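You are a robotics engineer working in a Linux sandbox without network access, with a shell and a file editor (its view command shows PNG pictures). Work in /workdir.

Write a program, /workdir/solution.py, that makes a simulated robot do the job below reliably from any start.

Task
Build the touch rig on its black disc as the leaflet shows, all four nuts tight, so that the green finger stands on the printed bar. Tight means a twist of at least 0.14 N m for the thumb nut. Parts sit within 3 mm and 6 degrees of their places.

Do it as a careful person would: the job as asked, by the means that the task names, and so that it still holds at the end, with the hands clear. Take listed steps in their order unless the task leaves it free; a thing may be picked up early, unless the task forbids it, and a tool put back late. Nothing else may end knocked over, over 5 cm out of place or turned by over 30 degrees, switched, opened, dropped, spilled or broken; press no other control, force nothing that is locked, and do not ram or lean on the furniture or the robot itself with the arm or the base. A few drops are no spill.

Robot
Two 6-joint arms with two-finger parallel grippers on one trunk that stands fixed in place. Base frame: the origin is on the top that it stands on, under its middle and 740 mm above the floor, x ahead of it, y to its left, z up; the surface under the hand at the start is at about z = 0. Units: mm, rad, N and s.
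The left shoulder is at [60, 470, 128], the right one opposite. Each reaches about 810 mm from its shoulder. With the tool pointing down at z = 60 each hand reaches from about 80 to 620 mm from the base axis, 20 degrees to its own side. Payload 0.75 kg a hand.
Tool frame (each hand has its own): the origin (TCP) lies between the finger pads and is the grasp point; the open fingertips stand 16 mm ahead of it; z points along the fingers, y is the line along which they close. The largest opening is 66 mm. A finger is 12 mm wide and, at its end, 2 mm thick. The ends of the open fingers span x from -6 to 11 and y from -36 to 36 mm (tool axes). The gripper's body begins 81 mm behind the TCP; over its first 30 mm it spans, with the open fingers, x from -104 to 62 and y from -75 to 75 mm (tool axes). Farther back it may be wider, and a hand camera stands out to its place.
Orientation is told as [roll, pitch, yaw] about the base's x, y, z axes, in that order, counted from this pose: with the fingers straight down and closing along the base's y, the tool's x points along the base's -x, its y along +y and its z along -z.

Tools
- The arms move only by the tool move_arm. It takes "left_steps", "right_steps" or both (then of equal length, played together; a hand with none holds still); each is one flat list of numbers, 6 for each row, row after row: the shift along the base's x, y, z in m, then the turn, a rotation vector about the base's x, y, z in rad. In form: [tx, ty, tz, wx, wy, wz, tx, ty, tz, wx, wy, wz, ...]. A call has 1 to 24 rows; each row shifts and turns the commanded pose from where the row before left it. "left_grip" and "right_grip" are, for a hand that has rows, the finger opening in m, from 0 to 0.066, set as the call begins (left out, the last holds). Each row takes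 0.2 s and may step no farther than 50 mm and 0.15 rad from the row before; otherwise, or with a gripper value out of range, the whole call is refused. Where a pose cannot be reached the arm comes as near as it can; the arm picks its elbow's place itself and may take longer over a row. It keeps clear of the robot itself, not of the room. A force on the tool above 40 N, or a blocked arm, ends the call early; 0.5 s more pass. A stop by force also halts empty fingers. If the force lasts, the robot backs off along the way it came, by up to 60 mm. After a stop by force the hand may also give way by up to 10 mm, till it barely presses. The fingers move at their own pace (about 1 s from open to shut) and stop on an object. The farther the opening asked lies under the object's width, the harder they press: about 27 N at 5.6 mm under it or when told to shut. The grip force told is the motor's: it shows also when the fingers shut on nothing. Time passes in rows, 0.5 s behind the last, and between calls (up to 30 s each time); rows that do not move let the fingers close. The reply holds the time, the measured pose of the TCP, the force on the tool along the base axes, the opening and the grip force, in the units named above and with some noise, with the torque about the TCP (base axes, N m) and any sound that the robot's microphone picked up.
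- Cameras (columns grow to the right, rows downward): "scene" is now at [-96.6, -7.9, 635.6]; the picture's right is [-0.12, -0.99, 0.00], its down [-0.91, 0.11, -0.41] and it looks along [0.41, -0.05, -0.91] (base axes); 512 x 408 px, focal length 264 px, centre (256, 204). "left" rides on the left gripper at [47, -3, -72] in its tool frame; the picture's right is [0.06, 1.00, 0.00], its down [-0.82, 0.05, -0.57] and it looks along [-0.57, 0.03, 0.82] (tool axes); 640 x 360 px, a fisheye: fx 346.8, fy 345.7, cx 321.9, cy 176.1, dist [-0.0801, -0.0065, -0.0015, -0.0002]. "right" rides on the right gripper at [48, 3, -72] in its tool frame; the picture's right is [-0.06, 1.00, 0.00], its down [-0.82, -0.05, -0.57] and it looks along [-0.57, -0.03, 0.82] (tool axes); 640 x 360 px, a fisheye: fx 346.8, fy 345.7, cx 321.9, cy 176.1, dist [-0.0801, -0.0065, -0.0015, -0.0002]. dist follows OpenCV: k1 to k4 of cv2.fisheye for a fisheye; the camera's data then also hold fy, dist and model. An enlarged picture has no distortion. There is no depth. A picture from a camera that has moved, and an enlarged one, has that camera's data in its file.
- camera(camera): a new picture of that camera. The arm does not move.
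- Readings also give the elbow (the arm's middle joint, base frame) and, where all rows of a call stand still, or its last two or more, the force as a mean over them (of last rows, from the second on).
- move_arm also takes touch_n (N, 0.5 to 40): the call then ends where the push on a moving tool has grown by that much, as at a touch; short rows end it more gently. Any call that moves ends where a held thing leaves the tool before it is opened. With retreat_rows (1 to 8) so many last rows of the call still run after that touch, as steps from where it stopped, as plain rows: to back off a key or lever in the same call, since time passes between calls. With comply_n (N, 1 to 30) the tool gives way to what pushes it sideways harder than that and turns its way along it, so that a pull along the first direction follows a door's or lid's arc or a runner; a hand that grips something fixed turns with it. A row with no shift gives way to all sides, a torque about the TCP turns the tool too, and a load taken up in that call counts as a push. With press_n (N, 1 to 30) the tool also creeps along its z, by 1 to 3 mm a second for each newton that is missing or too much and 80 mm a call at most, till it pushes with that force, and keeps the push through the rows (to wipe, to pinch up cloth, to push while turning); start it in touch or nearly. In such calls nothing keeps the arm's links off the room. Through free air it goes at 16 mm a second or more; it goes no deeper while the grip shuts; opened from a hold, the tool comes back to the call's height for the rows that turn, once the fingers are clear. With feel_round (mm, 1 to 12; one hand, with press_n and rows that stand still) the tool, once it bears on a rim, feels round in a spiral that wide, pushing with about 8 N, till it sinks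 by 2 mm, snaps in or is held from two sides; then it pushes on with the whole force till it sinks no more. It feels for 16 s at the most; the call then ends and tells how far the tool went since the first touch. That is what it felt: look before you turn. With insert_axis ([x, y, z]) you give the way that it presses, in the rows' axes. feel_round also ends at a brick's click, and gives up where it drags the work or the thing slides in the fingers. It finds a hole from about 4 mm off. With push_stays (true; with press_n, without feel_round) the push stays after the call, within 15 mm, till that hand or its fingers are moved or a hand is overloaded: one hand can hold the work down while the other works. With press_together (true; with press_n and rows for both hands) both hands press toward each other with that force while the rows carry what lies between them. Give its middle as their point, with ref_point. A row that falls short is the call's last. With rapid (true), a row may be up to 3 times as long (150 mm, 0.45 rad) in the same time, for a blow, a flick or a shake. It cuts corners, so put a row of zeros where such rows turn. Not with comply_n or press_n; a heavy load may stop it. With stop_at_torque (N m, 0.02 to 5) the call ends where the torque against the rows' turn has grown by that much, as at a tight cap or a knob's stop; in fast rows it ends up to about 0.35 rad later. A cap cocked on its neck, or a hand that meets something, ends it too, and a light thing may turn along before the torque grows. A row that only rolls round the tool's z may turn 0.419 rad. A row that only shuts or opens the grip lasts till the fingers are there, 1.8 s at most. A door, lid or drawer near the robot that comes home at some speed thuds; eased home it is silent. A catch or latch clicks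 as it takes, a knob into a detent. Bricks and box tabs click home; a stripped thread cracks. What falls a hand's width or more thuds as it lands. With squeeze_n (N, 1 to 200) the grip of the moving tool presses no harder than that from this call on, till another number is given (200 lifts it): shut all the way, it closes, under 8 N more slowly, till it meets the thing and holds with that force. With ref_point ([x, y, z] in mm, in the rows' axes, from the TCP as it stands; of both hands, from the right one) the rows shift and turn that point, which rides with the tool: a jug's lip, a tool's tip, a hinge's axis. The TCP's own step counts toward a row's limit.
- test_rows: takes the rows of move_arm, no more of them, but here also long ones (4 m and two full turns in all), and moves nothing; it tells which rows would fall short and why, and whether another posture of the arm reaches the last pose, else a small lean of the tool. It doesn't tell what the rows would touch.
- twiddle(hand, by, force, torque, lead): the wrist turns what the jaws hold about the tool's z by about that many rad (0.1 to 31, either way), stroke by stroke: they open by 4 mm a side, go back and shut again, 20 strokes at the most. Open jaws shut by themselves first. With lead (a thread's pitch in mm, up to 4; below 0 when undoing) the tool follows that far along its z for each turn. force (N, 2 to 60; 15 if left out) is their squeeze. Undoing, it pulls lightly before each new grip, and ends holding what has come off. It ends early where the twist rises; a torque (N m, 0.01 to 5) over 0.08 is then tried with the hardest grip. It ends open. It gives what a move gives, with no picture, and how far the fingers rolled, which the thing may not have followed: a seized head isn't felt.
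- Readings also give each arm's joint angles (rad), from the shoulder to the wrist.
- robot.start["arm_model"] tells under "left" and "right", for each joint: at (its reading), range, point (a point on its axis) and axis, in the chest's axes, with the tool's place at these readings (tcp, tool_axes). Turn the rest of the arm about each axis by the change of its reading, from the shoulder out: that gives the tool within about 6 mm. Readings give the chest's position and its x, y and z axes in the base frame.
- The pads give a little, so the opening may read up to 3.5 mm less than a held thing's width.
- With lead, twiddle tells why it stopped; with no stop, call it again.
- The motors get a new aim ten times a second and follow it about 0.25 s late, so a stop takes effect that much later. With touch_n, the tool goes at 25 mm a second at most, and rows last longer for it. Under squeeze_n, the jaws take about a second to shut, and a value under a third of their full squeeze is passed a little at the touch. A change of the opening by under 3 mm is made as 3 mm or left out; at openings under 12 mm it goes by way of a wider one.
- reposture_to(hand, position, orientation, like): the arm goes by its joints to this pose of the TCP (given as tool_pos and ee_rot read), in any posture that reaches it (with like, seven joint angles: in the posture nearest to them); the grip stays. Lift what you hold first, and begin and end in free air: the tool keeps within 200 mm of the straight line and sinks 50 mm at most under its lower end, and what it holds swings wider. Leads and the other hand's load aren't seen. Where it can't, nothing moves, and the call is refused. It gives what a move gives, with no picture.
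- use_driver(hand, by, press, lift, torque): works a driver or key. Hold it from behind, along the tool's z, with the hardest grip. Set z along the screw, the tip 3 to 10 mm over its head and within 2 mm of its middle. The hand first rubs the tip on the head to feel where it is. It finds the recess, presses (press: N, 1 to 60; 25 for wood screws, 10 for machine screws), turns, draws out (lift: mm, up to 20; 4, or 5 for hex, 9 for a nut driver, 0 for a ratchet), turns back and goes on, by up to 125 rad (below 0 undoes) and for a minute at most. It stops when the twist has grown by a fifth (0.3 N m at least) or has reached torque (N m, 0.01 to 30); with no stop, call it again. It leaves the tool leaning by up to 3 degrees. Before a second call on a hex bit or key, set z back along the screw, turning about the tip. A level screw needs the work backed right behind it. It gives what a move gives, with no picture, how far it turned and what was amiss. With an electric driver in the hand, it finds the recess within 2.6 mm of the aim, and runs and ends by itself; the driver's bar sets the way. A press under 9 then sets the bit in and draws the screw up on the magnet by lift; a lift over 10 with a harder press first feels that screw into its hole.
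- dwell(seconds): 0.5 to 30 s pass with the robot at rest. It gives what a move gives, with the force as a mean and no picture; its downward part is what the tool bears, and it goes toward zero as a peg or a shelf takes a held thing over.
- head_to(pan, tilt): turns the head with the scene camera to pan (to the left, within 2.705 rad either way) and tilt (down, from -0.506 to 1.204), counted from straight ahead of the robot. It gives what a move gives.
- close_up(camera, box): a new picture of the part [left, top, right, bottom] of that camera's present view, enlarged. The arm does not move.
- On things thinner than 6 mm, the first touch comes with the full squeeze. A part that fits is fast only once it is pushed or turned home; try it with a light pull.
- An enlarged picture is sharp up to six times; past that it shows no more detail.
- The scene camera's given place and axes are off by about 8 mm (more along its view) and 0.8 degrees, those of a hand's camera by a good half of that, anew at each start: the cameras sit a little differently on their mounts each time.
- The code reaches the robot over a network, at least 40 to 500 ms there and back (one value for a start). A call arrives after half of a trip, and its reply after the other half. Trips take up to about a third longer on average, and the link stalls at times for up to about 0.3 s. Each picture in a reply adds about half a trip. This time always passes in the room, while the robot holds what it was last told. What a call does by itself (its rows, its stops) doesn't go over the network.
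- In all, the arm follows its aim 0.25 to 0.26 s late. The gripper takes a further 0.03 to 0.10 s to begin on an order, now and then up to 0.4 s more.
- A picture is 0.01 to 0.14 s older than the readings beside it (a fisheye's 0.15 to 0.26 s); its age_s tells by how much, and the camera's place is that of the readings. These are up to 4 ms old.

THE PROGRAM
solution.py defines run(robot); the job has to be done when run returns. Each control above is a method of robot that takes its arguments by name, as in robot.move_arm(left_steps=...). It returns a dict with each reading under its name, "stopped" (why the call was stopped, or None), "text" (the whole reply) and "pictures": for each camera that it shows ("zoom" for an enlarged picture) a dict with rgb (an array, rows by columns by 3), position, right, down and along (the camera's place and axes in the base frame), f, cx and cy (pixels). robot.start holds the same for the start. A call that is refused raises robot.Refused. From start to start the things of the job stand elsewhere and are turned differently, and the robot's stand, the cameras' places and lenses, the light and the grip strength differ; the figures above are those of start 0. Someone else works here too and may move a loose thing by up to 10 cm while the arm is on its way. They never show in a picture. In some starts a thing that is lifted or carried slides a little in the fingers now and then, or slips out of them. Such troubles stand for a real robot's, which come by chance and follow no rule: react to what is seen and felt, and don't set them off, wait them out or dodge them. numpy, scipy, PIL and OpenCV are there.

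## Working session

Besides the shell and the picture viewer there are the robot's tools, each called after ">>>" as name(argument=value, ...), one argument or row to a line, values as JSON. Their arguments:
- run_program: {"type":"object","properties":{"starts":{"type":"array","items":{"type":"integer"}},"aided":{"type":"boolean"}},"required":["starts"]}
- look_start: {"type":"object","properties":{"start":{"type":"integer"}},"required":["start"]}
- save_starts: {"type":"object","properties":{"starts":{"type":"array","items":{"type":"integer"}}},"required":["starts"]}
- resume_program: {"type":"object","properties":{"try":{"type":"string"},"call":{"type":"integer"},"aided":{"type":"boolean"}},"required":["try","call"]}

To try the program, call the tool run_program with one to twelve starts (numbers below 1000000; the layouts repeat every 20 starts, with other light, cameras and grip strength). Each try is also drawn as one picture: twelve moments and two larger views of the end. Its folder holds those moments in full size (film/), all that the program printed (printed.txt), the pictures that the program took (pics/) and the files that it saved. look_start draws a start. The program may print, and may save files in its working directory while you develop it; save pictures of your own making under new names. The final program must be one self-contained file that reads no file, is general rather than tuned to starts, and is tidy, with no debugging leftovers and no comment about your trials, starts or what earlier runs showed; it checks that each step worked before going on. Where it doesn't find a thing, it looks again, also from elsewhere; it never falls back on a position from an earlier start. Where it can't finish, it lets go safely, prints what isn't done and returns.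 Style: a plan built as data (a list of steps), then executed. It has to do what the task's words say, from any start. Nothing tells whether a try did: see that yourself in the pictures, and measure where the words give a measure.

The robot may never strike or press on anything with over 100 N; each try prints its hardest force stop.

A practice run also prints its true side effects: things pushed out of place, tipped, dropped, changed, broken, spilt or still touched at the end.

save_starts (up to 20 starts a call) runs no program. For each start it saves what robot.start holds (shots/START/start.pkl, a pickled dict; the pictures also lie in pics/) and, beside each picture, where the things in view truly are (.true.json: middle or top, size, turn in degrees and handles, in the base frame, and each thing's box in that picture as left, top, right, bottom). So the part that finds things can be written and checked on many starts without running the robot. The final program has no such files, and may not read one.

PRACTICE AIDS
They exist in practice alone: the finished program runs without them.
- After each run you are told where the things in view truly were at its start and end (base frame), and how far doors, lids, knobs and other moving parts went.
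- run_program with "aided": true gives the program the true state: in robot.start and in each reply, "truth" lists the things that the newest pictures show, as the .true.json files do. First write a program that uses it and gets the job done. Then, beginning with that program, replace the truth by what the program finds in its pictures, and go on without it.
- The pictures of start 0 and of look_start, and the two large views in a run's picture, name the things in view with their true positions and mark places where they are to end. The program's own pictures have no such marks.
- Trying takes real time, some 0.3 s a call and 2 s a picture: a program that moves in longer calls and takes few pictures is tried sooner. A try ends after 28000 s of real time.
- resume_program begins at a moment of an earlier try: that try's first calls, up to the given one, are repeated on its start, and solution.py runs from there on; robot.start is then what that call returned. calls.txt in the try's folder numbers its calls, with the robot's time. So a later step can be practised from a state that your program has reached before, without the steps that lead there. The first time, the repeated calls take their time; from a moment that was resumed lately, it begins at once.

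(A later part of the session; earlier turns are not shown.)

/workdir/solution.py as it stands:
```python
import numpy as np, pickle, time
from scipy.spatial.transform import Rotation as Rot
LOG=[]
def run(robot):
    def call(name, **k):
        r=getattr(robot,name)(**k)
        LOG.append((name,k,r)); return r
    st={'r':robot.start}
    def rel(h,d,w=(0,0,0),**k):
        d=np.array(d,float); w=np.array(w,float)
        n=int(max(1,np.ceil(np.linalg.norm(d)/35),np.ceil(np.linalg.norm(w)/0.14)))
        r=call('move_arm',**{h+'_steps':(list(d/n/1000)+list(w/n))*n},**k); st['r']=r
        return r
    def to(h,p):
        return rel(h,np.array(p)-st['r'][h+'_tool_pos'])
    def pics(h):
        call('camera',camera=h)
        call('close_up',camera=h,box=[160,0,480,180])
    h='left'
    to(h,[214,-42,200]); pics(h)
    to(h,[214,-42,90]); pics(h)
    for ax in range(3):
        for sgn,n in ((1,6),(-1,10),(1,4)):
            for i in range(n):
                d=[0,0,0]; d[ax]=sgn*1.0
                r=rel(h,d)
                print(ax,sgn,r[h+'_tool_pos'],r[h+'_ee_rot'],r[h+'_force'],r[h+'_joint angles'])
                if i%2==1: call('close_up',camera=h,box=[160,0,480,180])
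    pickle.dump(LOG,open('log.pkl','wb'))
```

View /tmp/m.png

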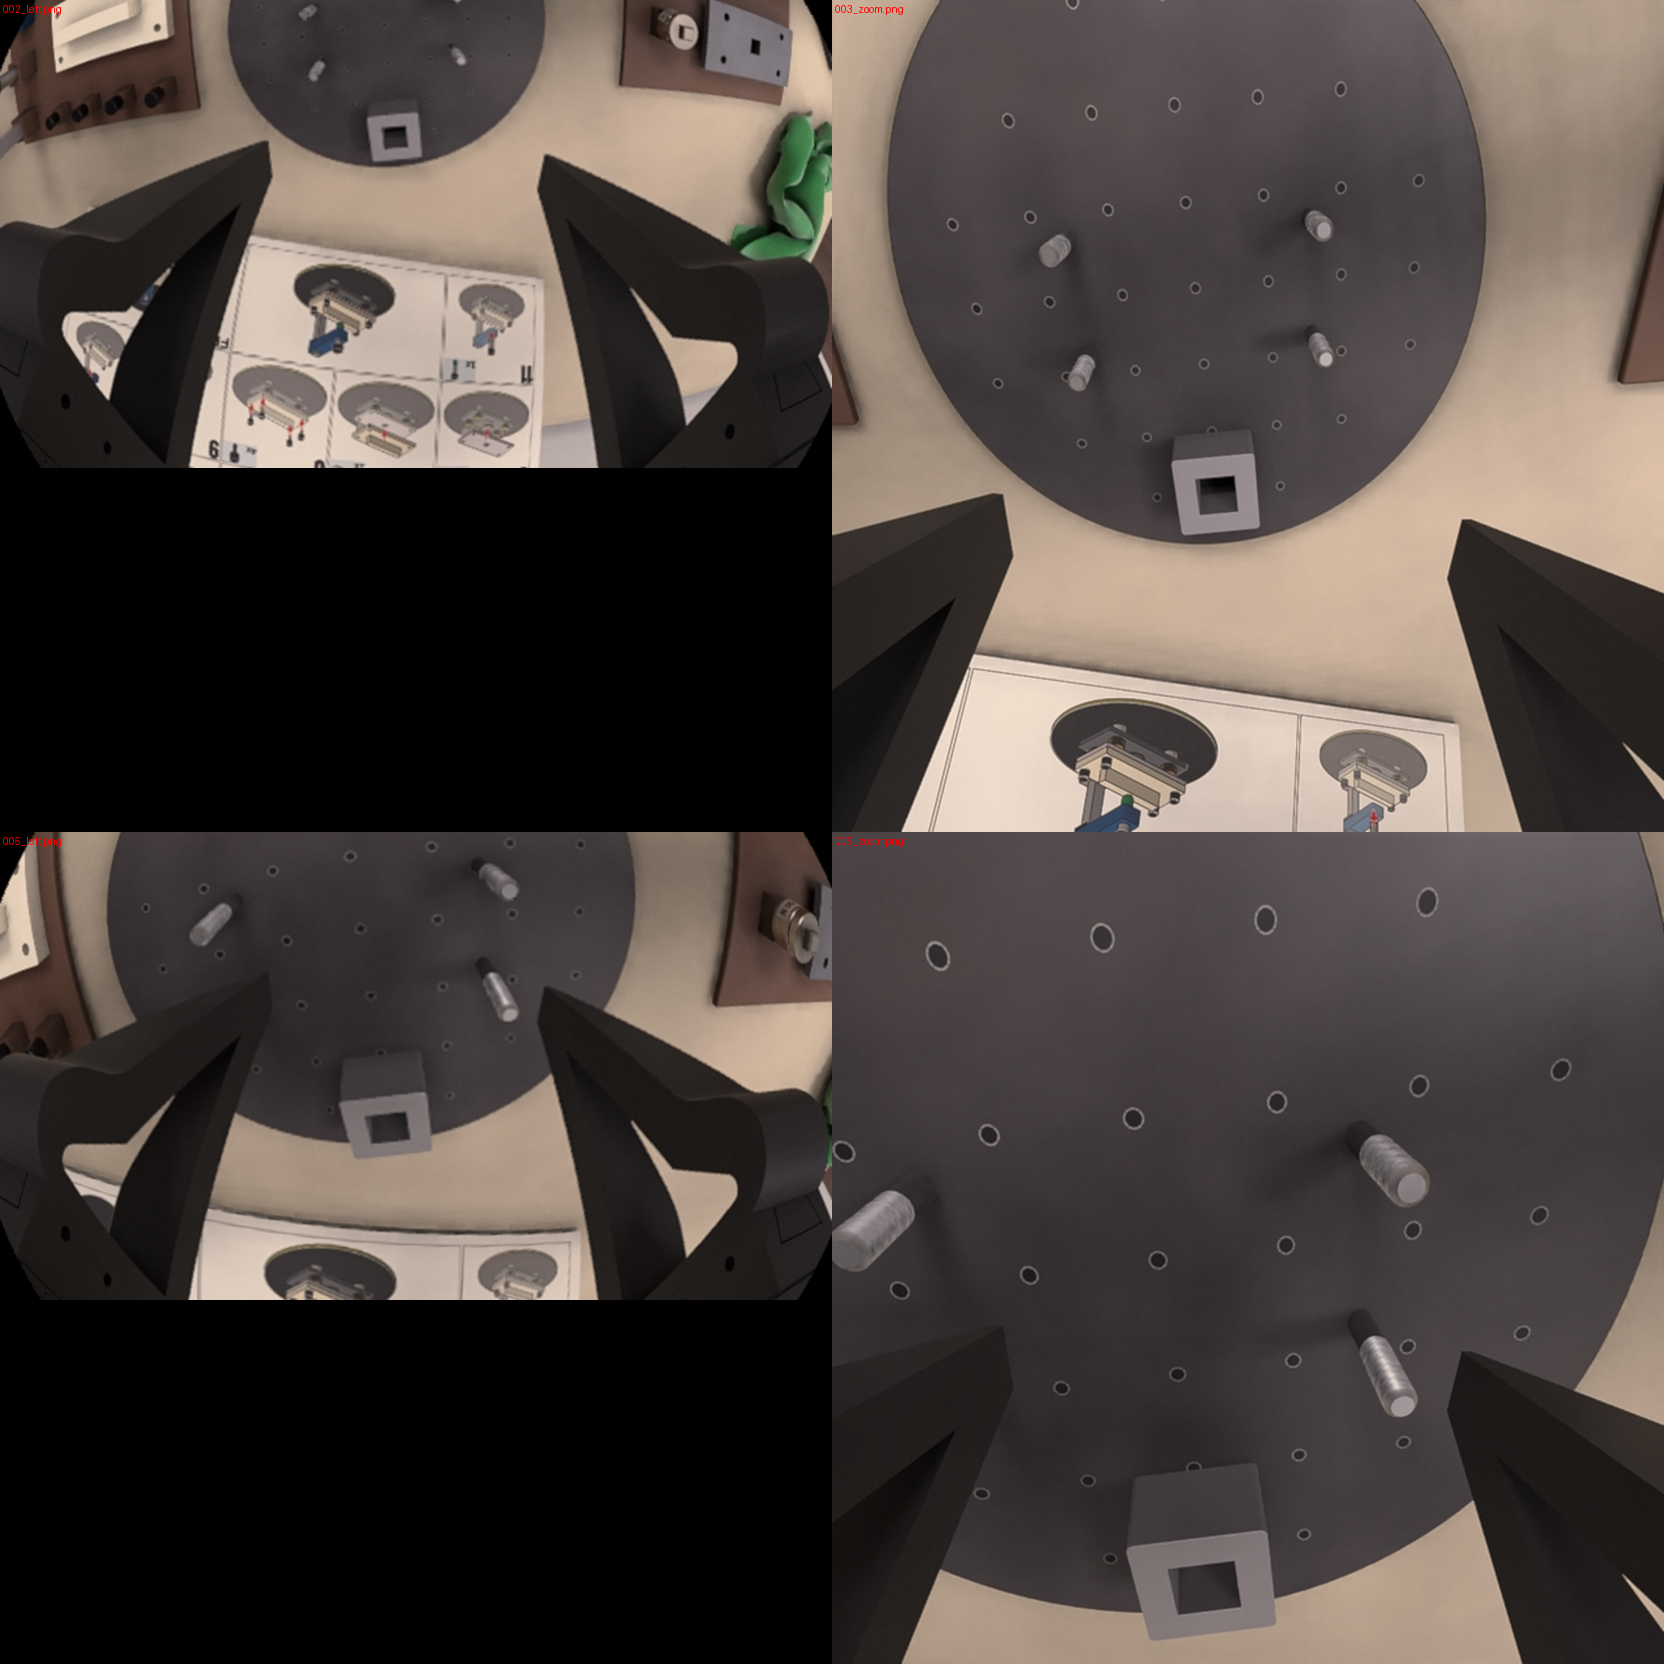

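```bash
cd /workdir && cat > tools/a1.py <<'EOF'
import pickle, numpy as np, cv2
from scipy.spatial.transform import Rotation as Rot
from scipy.optimize import least_squares
np.set_printoptions(precision=2,suppress=True,linewidth=200)
L=pickle.load(open('runs/004_start0/log.pkl','rb'))
Z=[];last=None
for n,k,r in L:
    if n=='move_arm': last=r
    if n=='close_up': Z.append((r['pictures']['zoom'],last,r))
print(Z[0][2].keys())
def cam(p):
    R=np.array([p['right'],p['down'],p['along']]).T
    u,s,vt=np.linalg.svd(R); return u@vt,np.array(p['position'])
def proj(p,R,t,X):
    c=(X-t)@R; return c[...,:2]/c[...,2:]*p['f']+[p['cx'],p['cy']]
th=np.radians(6); Rd=Rot.from_euler('z',th).as_matrix(); td=np.array([214,-42,0])
G=np.array([[i*25,j*25,10] for i in range(-3,4) for j in range(-3,4) if np.hypot(i,j)*25<85],float)
GW=G@Rd.T+td
def pnp(p,R,t,X,U):
    f=lambda x:(proj(p,Rot.from_rotvec(x[:3]).as_matrix()@R,t+x[3:],X)-U).ravel()
    s=least_squares(f,np.zeros(6),loss='soft_l1',f_scale=0.3); return Rot.from_rotvec(s.x[:3]).as_matrix()@R,t+s.x[3:],s.fun
def rings(p,R,t,win):
    g=p['rgb'].astype(np.float32).mean(2); X=[];U=[]
    st=0.2; n=int(win/st)+14
    a=np.arange(-n,n+1)*st; gx,gy=np.meshgrid(a,a)
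    b=np.arange(-14,15)*st; rr=np.hypot(*np.meshgrid(b,b))
    T=(np.exp(-((rr-1.8)/0.3)**2)*1.5-(rr<1.5)).astype(np.float32)
    for P in GW:
        uv=proj(p,R,t,P+np.stack([gx,gy,0*gx],-1)).astype(np.float32)
        w=cv2.remap(g,uv[...,0],uv[...,1],cv2.INTER_CUBIC)
        m=cv2.matchTemplate(w,T,cv2.TM_CCOEFF_NORMED)
        _,v,_,(x,y)=cv2.minMaxLoc(m)
        if v<0.6 or min(x,y)<1 or max(x,y)>len(m)-2: continue
        dx=0.5*(m[y,x-1]-m[y,x+1])/(m[y,x-1]-2*v+m[y,x+1]); dy=0.5*(m[y-1,x]-m[y+1,x])/(m[y-1,x]-2*v+m[y+1,x])
        Q=P+np.array([(x+dx+14-n)*st,(y+dy+14-n)*st,0])
        X.append(P);U.append(proj(p,R,t,Q))
    return np.array(X),np.array(U)
out=[]
for p,r,_ in Z:
    R0,t0=cam(p); R,t=R0,t0
    for win in (11,4,1):
        X,U=rings(p,R,t,win); R,t,res=pnp(p,R,t,X,U)
    tcp=np.array(r['left_tool_pos']); tt=t+R@R0.T@(tcp-t0)
    print(len(X),'rms %.2f'%res.std(),'read',tcp,'true-read',tt-tcp,'rot',np.degrees(Rot.from_matrix(R@R0.T).as_rotvec()),'cam',t-t0)
EOF
python3 tools/a1.py
```

```text
dict_keys(['stopped', 'text', '1.57 times; it has an f, cx and cy of its own', 'truth', 'pictures'])
16 rms 0.04 read [215.6 -42.  205.3] true-read [  3.35 -15.07   0.91] rot [ 2.83 -1.02 -1.76] cam [  1.93 -17.15  -0.18]
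15 rms 0.09 read [212.9 -38.   74.2] true-read [  3.91 -15.91   2.81] rot [ 2.8  -1.17 -2.55] cam [  2.21 -17.25   1.56]
15 rms 0.09 read [213.  -37.4  72.7] true-read [  3.92 -15.86   2.86] rot [ 2.8  -1.17 -2.55] cam [  2.16 -17.29   1.59]
15 rms 0.09 read [214.2 -37.8  73.7] true-read [  4.11 -15.85   2.79] rot [ 2.81 -1.17 -2.55] cam [  2.36 -17.28   1.53]
15 rms 0.09 read [215.4 -37.7  74.7] true-read [  4.07 -15.75   2.76] rot [ 2.8  -1.17 -2.54] cam [  2.32 -17.17   1.49]
15 rms 0.09 read [216.1 -38.   75.6] true-read [  4.11 -15.84   2.81] rot [ 2.83 -1.18 -2.54] cam [  2.38 -17.27   1.54]
2 rms 0.00 read [214.7 -38.2  75.6] true-read [  9.39  -2.21 -19.06] rot [-11.12   5.18  -1.29] cam [ 16.19  13.24 -15.65]
2 rms 0.00 read [212.8 -38.9  75.8] true-read [ 10.01  -3.2  -16.48] rot [-9.77  5.15 -1.67] cam [ 16.76  10.77 -12.91]
1 rms 0.00 read [211.1 -39.1  75.9] true-read [ 8.64  5.32 -9.51] rot [-8.54  7.05  6.92] cam [18.2  11.51 -4.01]
1 rms 0.00 read [208.9 -38.3  74.2] true-read [ 5.89 -8.33  6.66] rot [4.37 3.73 8.34] cam [ 12.32 -20.23   8.61]
16 rms 0.08 read [208.8 -38.3  74.5] true-read [  4.31 -16.03   2.78] rot [ 2.79 -1.19 -2.55] cam [  2.56 -17.43   1.51]
16 rms 0.09 read [209.1 -38.5  75.3] true-read [  3.99 -15.85   2.57] rot [ 2.82 -1.19 -2.54] cam [  2.22 -17.31   1.29]
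1 rms 0.00 read [209.9 -37.4  74. ] true-read [ 7.98  1.43 -6.77] rot [-5.05  6.6   7.4 ] cam [17.29  2.64 -1.49]Traceback (most recent call last):
  File "/workdir/tools/a1.py", line 42, in <module>
    X,U=rings(p,R,t,win); R,t,res=pnp(p,R,t,X,U)
                                  ~~~^^^^^^^^^^^
  File "/workdir/tools/a1.py", line 21, in pnp
    s=least_squares(f,np.zeros(6),loss='soft_l1',f_scale=0.3); return Rot.from_rotvec(s.x[:3]).as_matrix()@R,t+s.x[3:],s.fun
    return func(*args, **kwargs)
    vector_fun = VectorFunction(
        fun_wrapped,
    ...<6 lines>...
        workers=workers
    )
    self._update_fun()
    ~~~~~~~~~~~~~~~~^^
    self.f = self.fun_wrapped(xp_copy(self.x))
             ~~~~~~~~~~~~~~~~^^^^^^^^^^^^^^^^^
    return np.atleast_1d(self.fun(x))
                         ~~~~~~~~^^^
    return self.f(x, *self.args, **self.kwargs)
           ~~~~~~^^^^^^^^^^^^^^^^^^^^^^^^^^^^^^
  File "/workdir/tools/a1.py", line 20, in <lambda>
    f=lambda x:(proj(p,Rot.from_rotvec(x[:3]).as_matrix()@R,t+x[3:],X)-U).ravel()
                ~~~~^^^^^^^^^^^^^^^^^^^^^^^^^^^^^^^^^^^^^^^^^^^^^^^^^^
  File "/workdir/tools/a1.py", line 15, in proj
    c=(X-t)@R; return c[...,:2]/c[...,2:]*p['f']+[p['cx'],p['cy']]
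       ~^~
ValueError: operands could not be broadcast together with shapes (0,) (3,) 
```

```bash
cd /workdir && python3 - <<'EOF'
s=open('tools/a1.py').read()
s=s.replace("R0,t0=cam(p); R,t=R0,t0\n    for win in (11,4,1):","R0,t0=cam(p); R,t=Rot.from_rotvec(np.radians([2.8,-1.1,-2.3])).as_matrix()@R0,t0+[-0.5,7.7,1]\n    for win in (5,2,1):")
s=s.replace("'cam',t-t0)","'q',r['left_joint angles'])")
s+='''
im=p['rgb'].copy()
for P in list(GW)+[td+[100*np.cos(a),100*np.sin(a),10] for a in np.linspace(0,6.28,100)]:
    u=proj(p,R,t,P); cv2.circle(im,(int(u[0]),int(u[1])),2,(255,0,0),-1)
cv2.imwrite('/tmp/m.png',im[...,::-1])
'''
open('tools/a1.py','w').write(s)
EOF
python3 tools/a1.py
```

```text
dict_keys(['stopped', 'text', '1.57 times; it has an f, cx and cy of its own', 'truth', 'pictures'])
21 rms 0.05 read [215.6 -42.  205.3] true-read [0.08 9.95 0.98] rot [ 2.79 -1.2  -1.75] q [1.278, 0.817, 0.0, 0.361, -0.003, 1.97, 1.274]
17 rms 0.09 read [212.9 -38.   74.2] true-read [1.26 8.98 2.82] rot [ 2.78 -1.2  -2.55] q [1.279, 0.712, 0.0, 1.002, -0.003, 1.464, 1.278]
17 rms 0.09 read [213.  -37.4  72.7] true-read [1.28 9.03 2.87] rot [ 2.78 -1.2  -2.55] q [1.279, 0.71, 0.0, 1.009, -0.003, 1.459, 1.278]
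17 rms 0.09 read [214.2 -37.8  73.7] true-read [1.46 9.04 2.81] rot [ 2.79 -1.2  -2.54] q [1.278, 0.709, 0.0, 1.007, -0.003, 1.459, 1.278]
16 rms 0.09 read [215.4 -37.7  74.7] true-read [1.43 9.13 2.77] rot [ 2.79 -1.2  -2.54] q [1.276, 0.709, 0.0, 1.005, -0.003, 1.459, 1.276]
16 rms 0.09 read [216.1 -38.   75.6] true-read [1.47 9.03 2.82] rot [ 2.82 -1.2  -2.54] q [1.274, 0.709, 0.0, 1.004, -0.003, 1.459, 1.274]
18 rms 0.09 read [214.7 -38.2  75.6] true-read [1.35 9.09 2.84] rot [ 2.8  -1.22 -2.52] q [1.278, 0.707, 0.0, 1.004, -0.003, 1.459, 1.276]
18 rms 0.08 read [212.8 -38.9  75.8] true-read [1.42 9.13 2.82] rot [ 2.78 -1.22 -2.52] q [1.281, 0.707, 0.0, 1.005, -0.003, 1.459, 1.281]
18 rms 0.09 read [211.1 -39.1  75.9] true-read [1.51 9.28 2.92] rot [ 2.77 -1.24 -2.53] q [1.285, 0.705, 0.0, 1.005, -0.003, 1.459, 1.283]
18 rms 0.09 read [208.9 -38.3  74.2] true-read [1.68 8.92 2.77] rot [ 2.77 -1.23 -2.54] q [1.286, 0.705, 0.0, 1.014, -0.003, 1.457, 1.286]
18 rms 0.09 read [208.8 -38.3  74.5] true-read [1.66 8.86 2.79] rot [ 2.77 -1.23 -2.54] q [1.288, 0.703, 0.0, 1.014, -0.003, 1.457, 1.286]
18 rms 0.09 read [209.1 -38.5  75.3] true-read [1.33 9.04 2.58] rot [ 2.79 -1.24 -2.54] q [1.286, 0.703, 0.0, 1.014, -0.003, 1.457, 1.286]
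18 rms 0.09 read [209.9 -37.4  74. ] true-read [1.71 9.06 3.05] rot [ 2.77 -1.24 -2.56] q [1.285, 0.702, 0.0, 1.019, -0.003, 1.454, 1.285]
16 rms 0.08 read [210.9 -35.4  71. ] true-read [1.14 8.84 2.82] rot [ 2.78 -1.2  -2.57] q [1.283, 0.702, 0.0, 1.03, -0.003, 1.449, 1.283]
16 rms 0.09 read [211.  -33.1  71.4] true-read [1.5  8.84 3.01] rot [ 2.79 -1.18 -2.59] q [1.281, 0.693, 0.0, 1.045, -0.003, 1.443, 1.281]
16 rms 0.09 read [211.1 -33.   71.9] true-read [1.4  8.95 2.72] rot [ 2.8  -1.19 -2.56] q [1.281, 0.691, 0.0, 1.045, -0.003, 1.443, 1.281]
16 rms 0.10 read [211.6 -34.7  75.4] true-read [1.55 9.06 2.87] rot [ 2.81 -1.22 -2.56] q [1.281, 0.691, 0.0, 1.035, -0.003, 1.447, 1.281]
18 rms 0.08 read [212.1 -36.6  79.2] true-read [1.48 9.19 2.76] rot [ 2.8  -1.24 -2.53] q [1.281, 0.689, 0.0, 1.025, -0.003, 1.452, 1.281]
18 rms 0.09 read [212.3 -39.3  83.8] true-read [1.27 9.3  2.64] rot [ 2.8  -1.28 -2.5 ] q [1.281, 0.689, 0.0, 1.009, -0.003, 1.457, 1.281]
19 rms 0.09 read [212.3 -41.6  88.1] true-read [1.34 9.14 2.49] rot [ 2.8  -1.3  -2.48] q [1.283, 0.689, 0.0, 0.993, -0.003, 1.466, 1.283]
19 rms 0.09 read [212.3 -41.8  88.1] true-read [1.33 9.2  2.5 ] rot [ 2.8  -1.3  -2.47] q [1.283, 0.691, 0.0, 0.991, -0.003, 1.466, 1.283]
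18 rms 0.09 read [211.8 -40.5  85.3] true-read [1.55 8.85 3.41] rot [ 2.76 -1.31 -2.5 ] q [1.283, 0.691, 0.0, 1.0, -0.003, 1.463, 1.283]
18 rms 0.09 read [211.7 -39.7  85. ] true-read [1.34 9.3  2.62] rot [ 2.8 -1.3 -2.5] q [1.283, 0.691, 0.0, 1.002, -0.003, 1.464, 1.283]
18 rms 0.09 read [211.4 -38.9  85.4] true-read [1.51 9.18 2.52] rot [ 2.78 -1.27 -2.49] q [1.283, 0.691, 0.0, 1.0, -0.003, 1.47, 1.283]
18 rms 0.09 read [211.4 -38.9  85.6] true-read [1.56 9.23 2.48] rot [ 2.78 -1.27 -2.49] q [1.283, 0.691, 0.0, 1.0, -0.003, 1.47, 1.283]
18 rms 0.09 read [211.4 -38.9  85.8] true-read [1.53 9.12 2.48] rot [ 2.79 -1.27 -2.49] q [1.283, 0.691, 0.0, 1.0, -0.003, 1.471, 1.283]
18 rms 0.09 read [211.5 -39.1  86. ] true-read [1.47 9.32 2.64] rot [ 2.78 -1.27 -2.49] q [1.283, 0.691, 0.0, 0.998, -0.003, 1.471, 1.283]
18 rms 0.09 read [211.6 -40.   86. ] true-read [1.34 9.18 2.57] rot [ 2.85 -1.28 -2.47] q [1.283, 0.691, 0.0, 0.998, -0.003, 1.466, 1.283]
18 rms 0.09 read [211.7 -41.   85. ] true-read [1.52 9.33 2.81] rot [ 2.78 -1.3  -2.48] q [1.283, 0.691, 0.0, 1.002, -0.003, 1.457, 1.283]
18 rms 0.08 read [211.8 -41.1  84.1] true-read [1.51 9.19 2.73] rot [ 2.79 -1.3  -2.49] q [1.283, 0.691, 0.0, 1.004, -0.003, 1.454, 1.283]
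18 rms 0.09 read [211.8 -40.2  82.7] true-read [1.33 9.06 2.62] rot [ 2.8  -1.27 -2.5 ] q [1.283, 0.691, 0.0, 1.009, -0.003, 1.454, 1.283]
18 rms 0.09 read [211.5 -39.1  81.6] true-read [1.41 9.13 2.68] rot [ 2.79 -1.3  -2.51] q [1.283, 0.691, 0.0, 1.012, -0.003, 1.454, 1.283]
```

View /tmp/m.png

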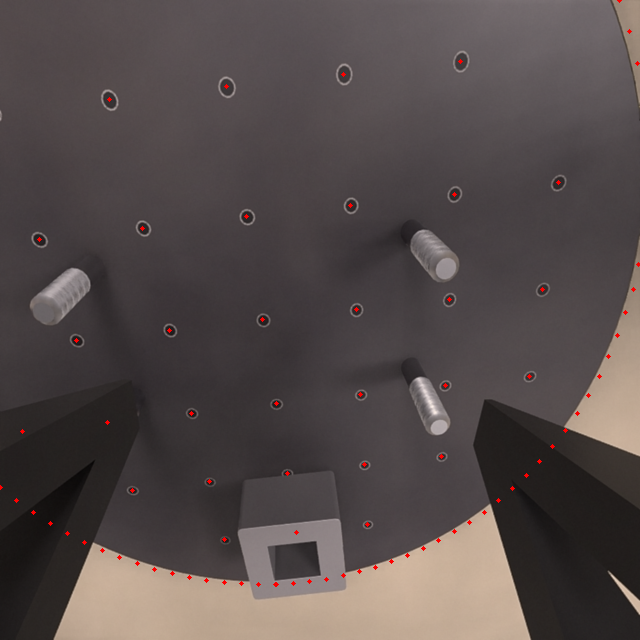

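```bash
cd /workdir && cat > tools/kin.py <<'EOF'
import numpy as np
from scipy.spatial.transform import Rotation as Rot
DOWN=np.diag([-1.,1,-1])
def rv(w): return Rot.from_rotvec(w).as_matrix()
def lg(R): return Rot.from_matrix(R).as_rotvec()
def ortho(R):
    u,s,vt=np.linalg.svd(R); return u@vt
JI=[0,1,3,4,5,6]
class Kin:
    def __init__(s,start,h):
        m=start['arm_model'][h]; c=np.array([0,0,128.])
        s.at=np.array(m['at'])[JI]; s.pt=np.array(m['point'])[JI]+c
        s.ax=np.array(m['axis'])[JI]; s.ax/=np.linalg.norm(s.ax,axis=1)[:,None]
        s.p=np.array(m['tcp'])+c; s.R=ortho(np.array(m['tool_axes']).T)
    def fk(s,q):
        R=np.eye(3);t=np.zeros(3);A=[];P=[]
        for a,p,d in zip(s.ax,s.pt,q-s.at):
            A.append(R@a);P.append(R@p+t)
            Q=rv(a*d); t=t+R@(p-Q@p); R=R@Q
        p=R@s.p+t; A=np.array(A)
        return R@s.R,p,np.vstack([np.cross(A,p-np.array(P)).T,A.T])
    def ik(s,R,p,q):
        q=np.array(q,float)
        for i in range(30):
            R0,p0,J=s.fk(q); e=np.r_[p-p0,lg(R@R0.T)]
            d=np.linalg.solve(J,e); q+=d/max(1,np.abs(d).max()/0.3)
            if np.abs(d).max()<1e-7: break
        return q
def pose(r,h): return Rot.from_euler('xyz',r[h+'_ee_rot']).as_matrix()@DOWN,np.array(r[h+'_tool_pos'])
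def joints(r,h): return np.array(r[h+'_joint angles'])[JI]
EOF
cat > tools/a2.py <<'EOF'
import pickle,sys; sys.path.insert(0,'tools')
from kin import *
np.set_printoptions(precision=2,suppress=True,linewidth=200)
S=pickle.load(open('shots/0/start.pkl','rb')); L=pickle.load(open('runs/004_start0/log.pkl','rb'))
h='left';K=Kin(S,h); Rc,pc=pose(S,h)
for n,k,r in L:
    if n!='move_arm': continue
    for row in np.reshape(k[h+'_steps'],(-1,6)): pc=pc+row[:3]*1000; Rc=rv(row[3:])@Rc
    q0=joints(r,h); q=K.ik(*pose(r,h),q0); qc=K.ik(Rc,pc,q0); J=K.fk(q)[2]
    tau=J[:3].T@r[h+'_force']/1000+J[3:].T@r[h+'_ft_torque']
    print('%5.1f'%r['time_s'],np.round((q-q0)*1000,1)[[0,1,2,4]],'q',np.round(q*1000,1)[[0,1,2,4]],'e',np.round((qc-q)*1000,1)[[0,1,2,4]],'tau',tau[[0,1,2,4]])
EOF
python3 tools/a2.py; python3 -c "import matplotlib; print(matplotlib.__version__)"; python3 -c "import mujoco"; pip list 2>/dev/null | head -40
```

```text
  1.9 [-1.  -3.4  5.5 -2.2] q [1277.   813.6  366.5 1967.8] e [ -0.  -21.8  60.9 -33.6] tau [-0.33  1.74  2.94  3.19]
  4.2 [ 0.7 -0.3 -0.9  2.4] q [1279.7  711.7 1001.1 1466.4] e [  0.1 -12.9 -12.4  -0.6] tau [ 0.26 -1.91 -6.11 -4.56]
  5.7 [0.6 0.1 0.7 0.4] q [1279.6  710.1 1009.7 1459.4] e [ -1.5 -10.  -23.3   7.5] tau [ 0.11  0.08 -2.73 -2.52]
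  6.6 [ 0.2  0.3 -0.2  1.2] q [1279.2  710.3 1008.8 1460.2] e [ -2.9  -8.8 -24.8   7.8] tau [ 0.43  0.39 -1.95 -1.89]
  7.8 [-0.4 -0.3  1.9 -1.3] q [1278.6  708.7 1010.9 1457.7] e [ -4.1  -5.9 -29.4  11.4] tau [ 0.16  0.4  -1.5  -1.55]
  8.7 [-0.4 -0.1  0.8 -0.8] q [1277.6  708.9 1007.8 1458.2] e [ -4.8  -4.8 -28.6  12. ] tau [0.61 3.65 4.21 1.83]
  9.9 [-0.8 -2.1  2.  -2. ] q [1275.2  706.9 1009.  1457. ] e [ -4.3  -1.4 -32.3  14.3] tau [0.31 2.81 2.31 0.56]
 10.8 [-0.9 -1.3  1.6 -0.3] q [1275.1  707.7 1006.6 1458.7] e [ -6.   -0.8 -32.4  13.7] tau [0.57 2.09 1.79 0.45]
 12.0 [-0.2 -1.2 -0.4  0.5] q [1273.8  707.8 1004.6 1459.5] e [ -2.9  -2.4 -27.9  11.7] tau [-0.02  2.91  3.4   1.46]
 13.0 [-0.  -0.6 -1.9  2.4] q [1274.   708.4 1002.1 1461.4] e [ -1.2  -4.3 -23.    8.8] tau [ 0.2   0.19 -1.59 -1.62]
 14.2 [ 0.3  0.8 -0.4  1.5] q [1274.3  707.8 1003.6 1460.5] e [  0.2  -5.1 -22.    8.6] tau [-0.35 -0.55 -2.65 -2.22]
 15.1 [-1.4  0.5 -0.1  1.6] q [1276.6  707.5 1003.9 1460.6] e [ -0.3  -6.  -19.9   7.4] tau [-0.09  0.35 -1.19 -1.27]
 16.3 [-0.7  0.3 -1.2  2.8] q [1278.3  707.3 1002.8 1461.8] e [ -0.3  -7.2 -16.4   5.1] tau [ 0.2  -1.5  -5.04 -3.77]
 17.2 [-0.3  0.6 -2.1  2.1] q [1280.7  707.6 1002.9 1461.1] e [ -0.8  -8.9 -14.2   4.7] tau [ 0.09  0.37 -1.02 -1.13]
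 18.5 [-0.3  0.1 -0.9  1.4] q [1282.7  707.1 1004.1 1460.4] e [ -1.1  -9.7 -13.1   4.4] tau [-0.1  -2.08 -5.15 -3.59]
 19.4 [-1.2  1.3  0.1  1.4] q [1283.8  706.3 1005.1 1460.4] e [ -0.4 -10.1 -11.7   3.4] tau [-0.72 -1.7  -4.82 -3.46]
 20.6 [-0.3 -0.   1.5 -0.6] q [1284.7  705.  1013.5 1456.4] e [  0.5 -10.1 -17.8   6.4] tau [-0.53 -1.45 -5.72 -4.34]
 21.5 [ 1.3 -1.   0.9 -1.1] q [1287.3  704.  1014.9 1455.9] e [ -0.3 -10.4 -16.9   5.8] tau [-0.09 -0.4  -2.8  -2.31]
 22.7 [-0.7 -1.1  0.5 -0.5] q [1287.3  703.9 1014.5 1456.5] e [ -2.1  -9.  -18.8   6.3] tau [-0.72  0.4  -2.16 -2.13]
 23.6 [-0.5  0.7  0.5 -0.3] q [1287.5  703.7 1014.5 1456.7] e [ -4.   -7.5 -21.1   7.1] tau [ 0.36  0.11 -2.55 -2.25]
 24.8 [ 1.3  0.7 -0.2  1.4] q [1287.3  703.7 1013.8 1457.4] e [ -5.7  -6.2 -22.8   7.5] tau [-0.1  -0.48 -2.52 -1.94]
 25.7 [ 0.8 -0.3 -0.4 -0.3] q [1286.8  702.7 1013.6 1456.7] e [ -7.   -3.9 -24.8   9.2] tau [0.47 3.65 4.21 1.8 ]
 26.9 [ 0.  -1.   1.1 -0.7] q [1286.   702.  1013.1 1456.3] e [ -6.7  -7.6 -16.5   6.1] tau [ 0.3  -1.14 -3.51 -2.52]
 27.8 [ 0.  -0.4  1.  -0.7] q [1285.   701.6 1020.  1453.3] e [ -6.3 -11.5 -15.7   5.7] tau [ 0.05 -1.85 -5.82 -4.21]
 29.0 [ 0.1  0.3 -0.5  2.5] q [1283.1  702.3 1022.5 1454.5] e [ -4.8 -16.5 -10.5   1.1] tau [ 0.38 -1.98 -6.21 -4.52]
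 29.9 [-0.9  0.  -0.6  0.7] q [1282.1  702.  1029.4 1449.7] e [ -4.4 -20.4  -9.9   2.5] tau [ 0.2  -1.59 -5.92 -4.4 ]
 31.1 [ 0.1 -0.7  0.4 -0.5] q [1281.1  699.3 1035.4 1446.5] e [ -4.  -21.9  -8.3   2.4] tau [-0.11 -1.54 -5.97 -4.55]
 32.0 [-0.2  0.2 -0.9  1.8] q [1280.8  693.2 1044.1 1444.8] e [ -4.2 -20.   -9.5   0.8] tau [-0.11 -1.67 -6.37 -4.77]
 33.3 [-0.4  0.4 -0.1 -0.1] q [1280.6  691.4 1046.9 1442.9] e [ -3.4 -14.1 -19.7   6. ] tau [ 0.31  0.56 -1.63 -1.67]
 34.3 [-0.5  0.7  0.1  1.4] q [1280.5  691.7 1045.1 1444.4] e [ -2.8 -10.1 -25.5   7.8] tau [0.31 3.   2.8  0.89]
 35.5 [-0.7 -1.3  1.4 -1. ] q [1280.3  689.7 1038.4 1444. ] e [ -2.   -3.8 -26.4  11.6] tau [0.07 3.5  4.31 1.92]
 36.5 [-0.7 -1.3  1.6 -0.4] q [1280.3  689.7 1036.6 1446.6] e [ -1.6   0.4 -32.3  12.3] tau [0.06 3.37 4.18 1.87]
 37.6 [-0.3  1.  -0.4 -1. ] q [1280.7  690.  1029.6 1448. ] e [ -1.4   4.4 -33.   14.4] tau [-0.39  3.44  4.78  2.4 ]
 38.5 [-0.1  1.  -1.9  1.2] q [1280.9  690.  1023.1 1453.2] e [ -1.    8.7 -34.4  12.7] tau [0.36 3.45 5.   2.6 ]
 39.8 [-0.9 -0.7  2.4 -2.1] q [1280.1  688.3 1018.4 1453.9] e [  0.3  14.9 -37.6  15.5] tau [-0.27  3.6   5.43  2.93]
 40.7 [ 0.6  1.  -1.4  1.6] q [1281.6  690.  1007.6 1458.6] e [ -0.7  17.6 -34.7  14.3] tau [-0.5   3.1   5.82  3.64]
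 41.9 [-0.3  0.9 -0.7  0.5] q [1282.7  689.9 1003.3 1459.5] e [ -1.2  22.1 -38.5  17. ] tau [-0.38  3.11  6.    3.77]
 42.8 [-0.3  1.2 -0.2 -1. ] q [1282.7  690.2  992.8 1465. ] e [ -0.7  26.4 -36.1  15.2] tau [-0.52  2.7   6.44  4.43]
 44.1 [-0.2 -0.  -0.1  0. ] q [1282.8  691.   990.9 1466. ] e [ -1.4  21.  -26.2  10.5] tau [-0.02  0.12  2.2   1.94]
 45.0 [-0.2  0.   0.2 -0.3] q [1282.8  691.   991.2 1465.7] e [ -1.9  16.5 -18.3   7.2] tau [-0.07 -0.41  0.58  0.78]
 46.2 [ 0.1  1.4 -1.2  1.7] q [1283.1  692.4  989.8 1467.7] e [-2.8 10.8 -9.   1.7] tau [-0.04 -2.41 -3.36 -1.74]
 47.0 [ 0.   1.8 -2.6  2. ] q [1283.   692.8  997.4 1465. ] e [-3.2  6.  -8.7  0.9] tau [ 0.1  -2.6  -4.11 -2.29]
 48.4 [-0.1  1.2 -1.8 -0.2] q [1282.9  692.2 1000.2 1462.8] e [ -3.1   6.  -13.9   6. ] tau [0.4  1.74 2.51 1.27]
 49.3 [ 0.   0.1 -0.5  0.5] q [1283.   691.1 1001.5 1464.5] e [ -3.2   6.6 -17.6   7.3] tau [-0.19  1.87  2.82  1.44]
 50.5 [ 0.2  0.3  0.5 -0.8] q [1283.2  691.3 1000.5 1467.2] e [ -3.4   5.9 -19.1   7.5] tau [0.29 1.72 2.15 0.87]
 51.4 [-0.2  0.   0.4  0.1] q [1282.8  691.  1000.4 1470.1] e [ -3.    5.7 -21.4   7.5] tau [-0.1   1.78  2.09  0.8 ]
 52.6 [-0.1  0.4 -0.9  1.1] q [1282.9  691.4  999.1 1471.1] e [ -3.    4.9 -22.6   9.6] tau [-0.81 -0.05 -1.43 -1.41]
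 53.5 [-0.2 -0.1 -0.1  0.7] q [1282.8  690.9  999.9 1470.7] e [ -3.    4.9 -25.9  12.9] tau [ 0.   -0.31 -1.53 -1.37]
 54.7 [ 0.1  0.6 -1.6  2.5] q [1283.1  691.6  998.4 1472.5] e [ -3.3   4.6 -21.9   8.1] tau [ 0.05  0.17 -0.2  -0.44]
 55.6 [-0.2 -0.2 -0.6  0.3] q [1282.8  690.8  999.4 1471.3] e [ -3.    5.9 -20.4   6.4] tau [-0.27  1.4   2.63  1.58]
 56.8 [-0.3  0.3 -1.8  1. ] q [1282.7  691.3  998.2 1472. ] e [ -2.9   5.9 -16.7   2.7] tau [-0.12  1.01  1.74  1.06]
 57.7 [0.5 0.2 0.1 0.7] q [1283.5  691.2  998.1 1471.7] e [ -3.6   6.5 -14.2   0.1] tau [-0.05  0.22  0.45  0.38]
 58.9 [0.5 0.2 0.1 0.7] q [1283.5  691.2  998.1 1471.7] e [ -3.6   7.1 -11.8  -2.9] tau [0.59 0.68 0.31 0.14]
 59.8 [ 0.3  0.7 -1.   2.4] q [1283.3  691.7  997.  1468.4] e [-3.5  7.  -8.3 -2.5] tau [-0.11 -0.81 -1.24 -0.51]
 61.0 [ 0.5 -1.1  1.  -1.2] q [1283.5  689.9 1001.  1461.8] e [-3.7  9.4 -9.9  1.1] tau [-0.27 -1.41 -1.52 -0.44]
 61.9 [ 0.8  0.  -0.4  1.2] q [1283.8  691.  1001.6 1458.2] e [-3.9  8.8 -8.1  1.9] tau [-0.14 -3.06 -4.05 -1.98]
 63.1 [ 0.7 -0.1 -0.2 -0.9] q [1283.7  690.9 1003.8 1455.1] e [-3.9  9.5 -8.   2. ] tau [ 0.34 -2.97 -3.91 -1.87]
 64.0 [0.5 0.2 0.3 0.4] q [1283.5  691.2 1004.3 1454.4] e [-3.7  9.8 -6.1 -0.1] tau [-0.19 -2.48 -3.48 -1.74]
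 65.2 [ 0.3  1.6 -1.6  1.7] q [1283.3  692.6 1003.4 1455.7] e [-3.5  7.8 -7.6  1.4] tau [ 0.28 -2.43 -3.17 -1.51]
 66.1 [ 0.6  1.5 -2.2  1.4] q [1283.6  692.5 1006.8 1455.4] e [ -3.8   7.4 -13.3   4.7] tau [ 0.49 -2.03 -3.27 -1.88]
 67.4 [-0.2  1.6 -2.1  1.7] q [1282.8  692.6 1006.9 1455.7] e [ -3.    6.7 -15.8   7.2] tau [-0.42 -0.59 -1.2  -0.91]
 68.3 [ 0.  -0.7  2.5 -1.6] q [1283.   690.3 1014.5 1452.4] e [ -3.2   8.5 -25.8  13.5] tau [ 0.22 -1.95 -4.22 -2.85]Traceback (most recent call last):
  File "<string>", line 1, in <module>
    import matplotlib; print(matplotlib.__version__)
    ^^^^^^^^^^^^^^^^^
ModuleNotFoundError: No module named 'matplotlib'
```

```bash
cd /workdir && cat tools/kin.py > solution.py && cat >> solution.py <<'EOF'
import pickle
LOG=[]
def run(robot):
    st={'r':robot.start}
    def call(name, tag='', **k):
        r=getattr(robot,name)(**k); st['r']=r
        LOG.append((name,k,r,tag)); return r
    H=('left','right')
    K={h:Kin(robot.start,h) for h in H}
    C={h:pose(robot.start,h) for h in H}
    def path(P,tag,**k):
        for h in P:
            rows=[]
            for R,p in P[h]:
                rows+=list((p-C[h][1])/1000)+list(lg(R@C[h][0].T)); C[h]=(R,p)
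            k[h+'_steps']=rows
        return call('move_arm',tag,**k)
    def to(T,n,tag,**k):
        return path({h:[(DOWN,C[h][1]+(np.array(T[h])-C[h][1])*(i+1)/n) for i in range(n)] for h in T},tag,**k)
    def rel(d,n,tag,**k): return to({h:C[h][1]+d for h in H},n,tag,**k)
    to({'left':[214,-20,150],'right':[175,-244,170]},10,'go')
    for i in range(6): call('dwell','dwell',seconds=0.5)
    for i in range(6): rel([0,0,0],1,'zero')
    for i in range(2): call('dwell','dwell5',seconds=5)
    for i in range(2): rel([0,0,0],20,'zero20')
    for i in range(12): rel([0,0,2],1,'up')
    for i in range(6): rel([0,0,0],1,'zero')
    for i in range(12): rel([0,0,-2],1,'dn')
    for i in range(6): rel([0,0,0],1,'zero')
    for rep in range(3):
        rel([0,0,[0,20,-20][rep]],2,'step')
        P={}
        for h in H:
            q=K[h].ik(*C[h],joints(st['r'],h)); A=np.array([6,20,25,10,12,10])*1e-3
            P[h]=[K[h].fk(q+A*s)[:2] for s in (1,1,-.85,-.85,.7,.7,-.55,-.55,.4,.4,-.25,-.25,0,0)]
        path(P,'dither')
        for i in range(2): rel([0,0,0],1,'zero')
    pickle.dump(LOG,open('log.pkl','wb'))
EOF
cat >> tools/kin.py <<'EOF'
def fuse(K,r,h):
    q=joints(r,h); R,p=pose(r,h); R0,p0,J=K.fk(q)
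    w=np.r_[[1/0.1]*3,[1/0.0012]*3]
    A=np.vstack([J*w[:,None],np.eye(6)/0.0006]); b=np.r_[np.r_[p-p0,lg(R@R0.T)]*w,np.zeros(6)]
    return q+np.linalg.lstsq(A,b,rcond=None)[0]
EOF
cat > tools/a2.py <<'EOF'
import pickle,sys; sys.path.insert(0,'tools')
from kin import *
np.set_printoptions(precision=1,suppress=True,linewidth=200)
S=pickle.load(open('shots/0/start.pkl','rb')); L=pickle.load(open(sys.argv[1]+'/log.pkl','rb'))
h=sys.argv[2];K=Kin(S,h); Rc,pc=pose(S,h)
for n,k,r,tag in L:
    for row in np.reshape(k.get(h+'_steps',[]),(-1,6)): pc=pc+row[:3]*1000; Rc=rv(row[3:])@Rc
    q=fuse(K,r,h); qc=K.ik(Rc,pc,q); J=K.fk(q)[2]
    print('%5.1f'%r['time_s'],tag,'dp',r[h+'_tool_pos']-pc,'e',np.round((qc-q)*1000).astype(int),'F',np.array(r[h+'_force']))
EOF
```

```text
(no output)
```

>>> run_program(
  starts=[0],
)

```text
start 0: the program ran to its end; ended at 88 s after 65 calls; force stops 0; side effects: none; picture: runs/005_start0/film.png
truly, at the start (base frame, mm): rig base disc middle [214.0, -42.0, 23.0], turned -84.0 degrees; spacer middle [56.0, 276.0, 13.0], turned -85.0 degrees; spacer middle [59.0, 230.0, 13.0], turned -85.0 degrees; spacer middle [63.0, 184.0, 13.0], turned -85.0 degrees; spacer middle [67.0, 138.0, 13.0], turned -85.0 degrees; lower plate middle [183.0, 245.0, 18.0], turned -85.0 degrees; load cell middle [190.0, 149.0, 25.0], turned -85.0 degrees; upper plate middle [95.0, -244.0, 18.0], turned -90.0 degrees; printed bar middle [175.0, -244.0, 21.0], turned -90.0 degrees; locating pin middle [241.0, -194.0, 22.0], turned -90.0 degrees; locating pin middle [241.0, -232.0, 22.0], turned -90.0 degrees; locating pin middle [241.0, -270.0, 22.0], turned -90.0 degrees; locating pin middle [241.0, -308.0, 22.0], turned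 -90.0 degrees; collared post middle [239.0, -366.0, 67.0], turned -90.0 degrees; finger arm middle [103.0, -354.0, 17.0], turned -90.0 degrees; test finger middle [185.0, -354.0, 40.0], turned -90.0 degrees
truly, at the end (base frame, mm): rig base disc middle [214.0, -42.0, 23.0], turned -84.0 degrees; spacer middle [56.0, 276.0, 13.0], turned -85.0 degrees; spacer middle [59.0, 230.0, 13.0], turned -85.0 degrees; spacer middle [63.0, 184.0, 13.0], turned -85.0 degrees; spacer middle [67.0, 138.0, 13.0], turned -85.0 degrees; lower plate middle [183.0, 245.0, 18.0], turned -85.0 degrees; load cell middle [190.0, 149.0, 25.0], turned -85.0 degrees; upper plate middle [95.0, -244.0, 18.0], turned -90.0 degrees; printed bar middle [175.0, -244.0, 21.0], turned -90.0 degrees; locating pin middle [241.0, -194.0, 22.0], turned -90.0 degrees; locating pin middle [241.0, -232.0, 22.0], turned -90.0 degrees; locating pin middle [241.0, -270.0, 22.0], turned -90.0 degrees; locating pin middle [241.0, -308.0, 22.0], turned -90.0 degrees; collared post middle [239.0, -366.0, 67.0], turned -90.0 degrees; finger arm middle [103.0, -354.0, 17.0], turned -90.0 degrees; test finger middle [185.0, -354.0, 40.0], turned -90.0 degrees
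```

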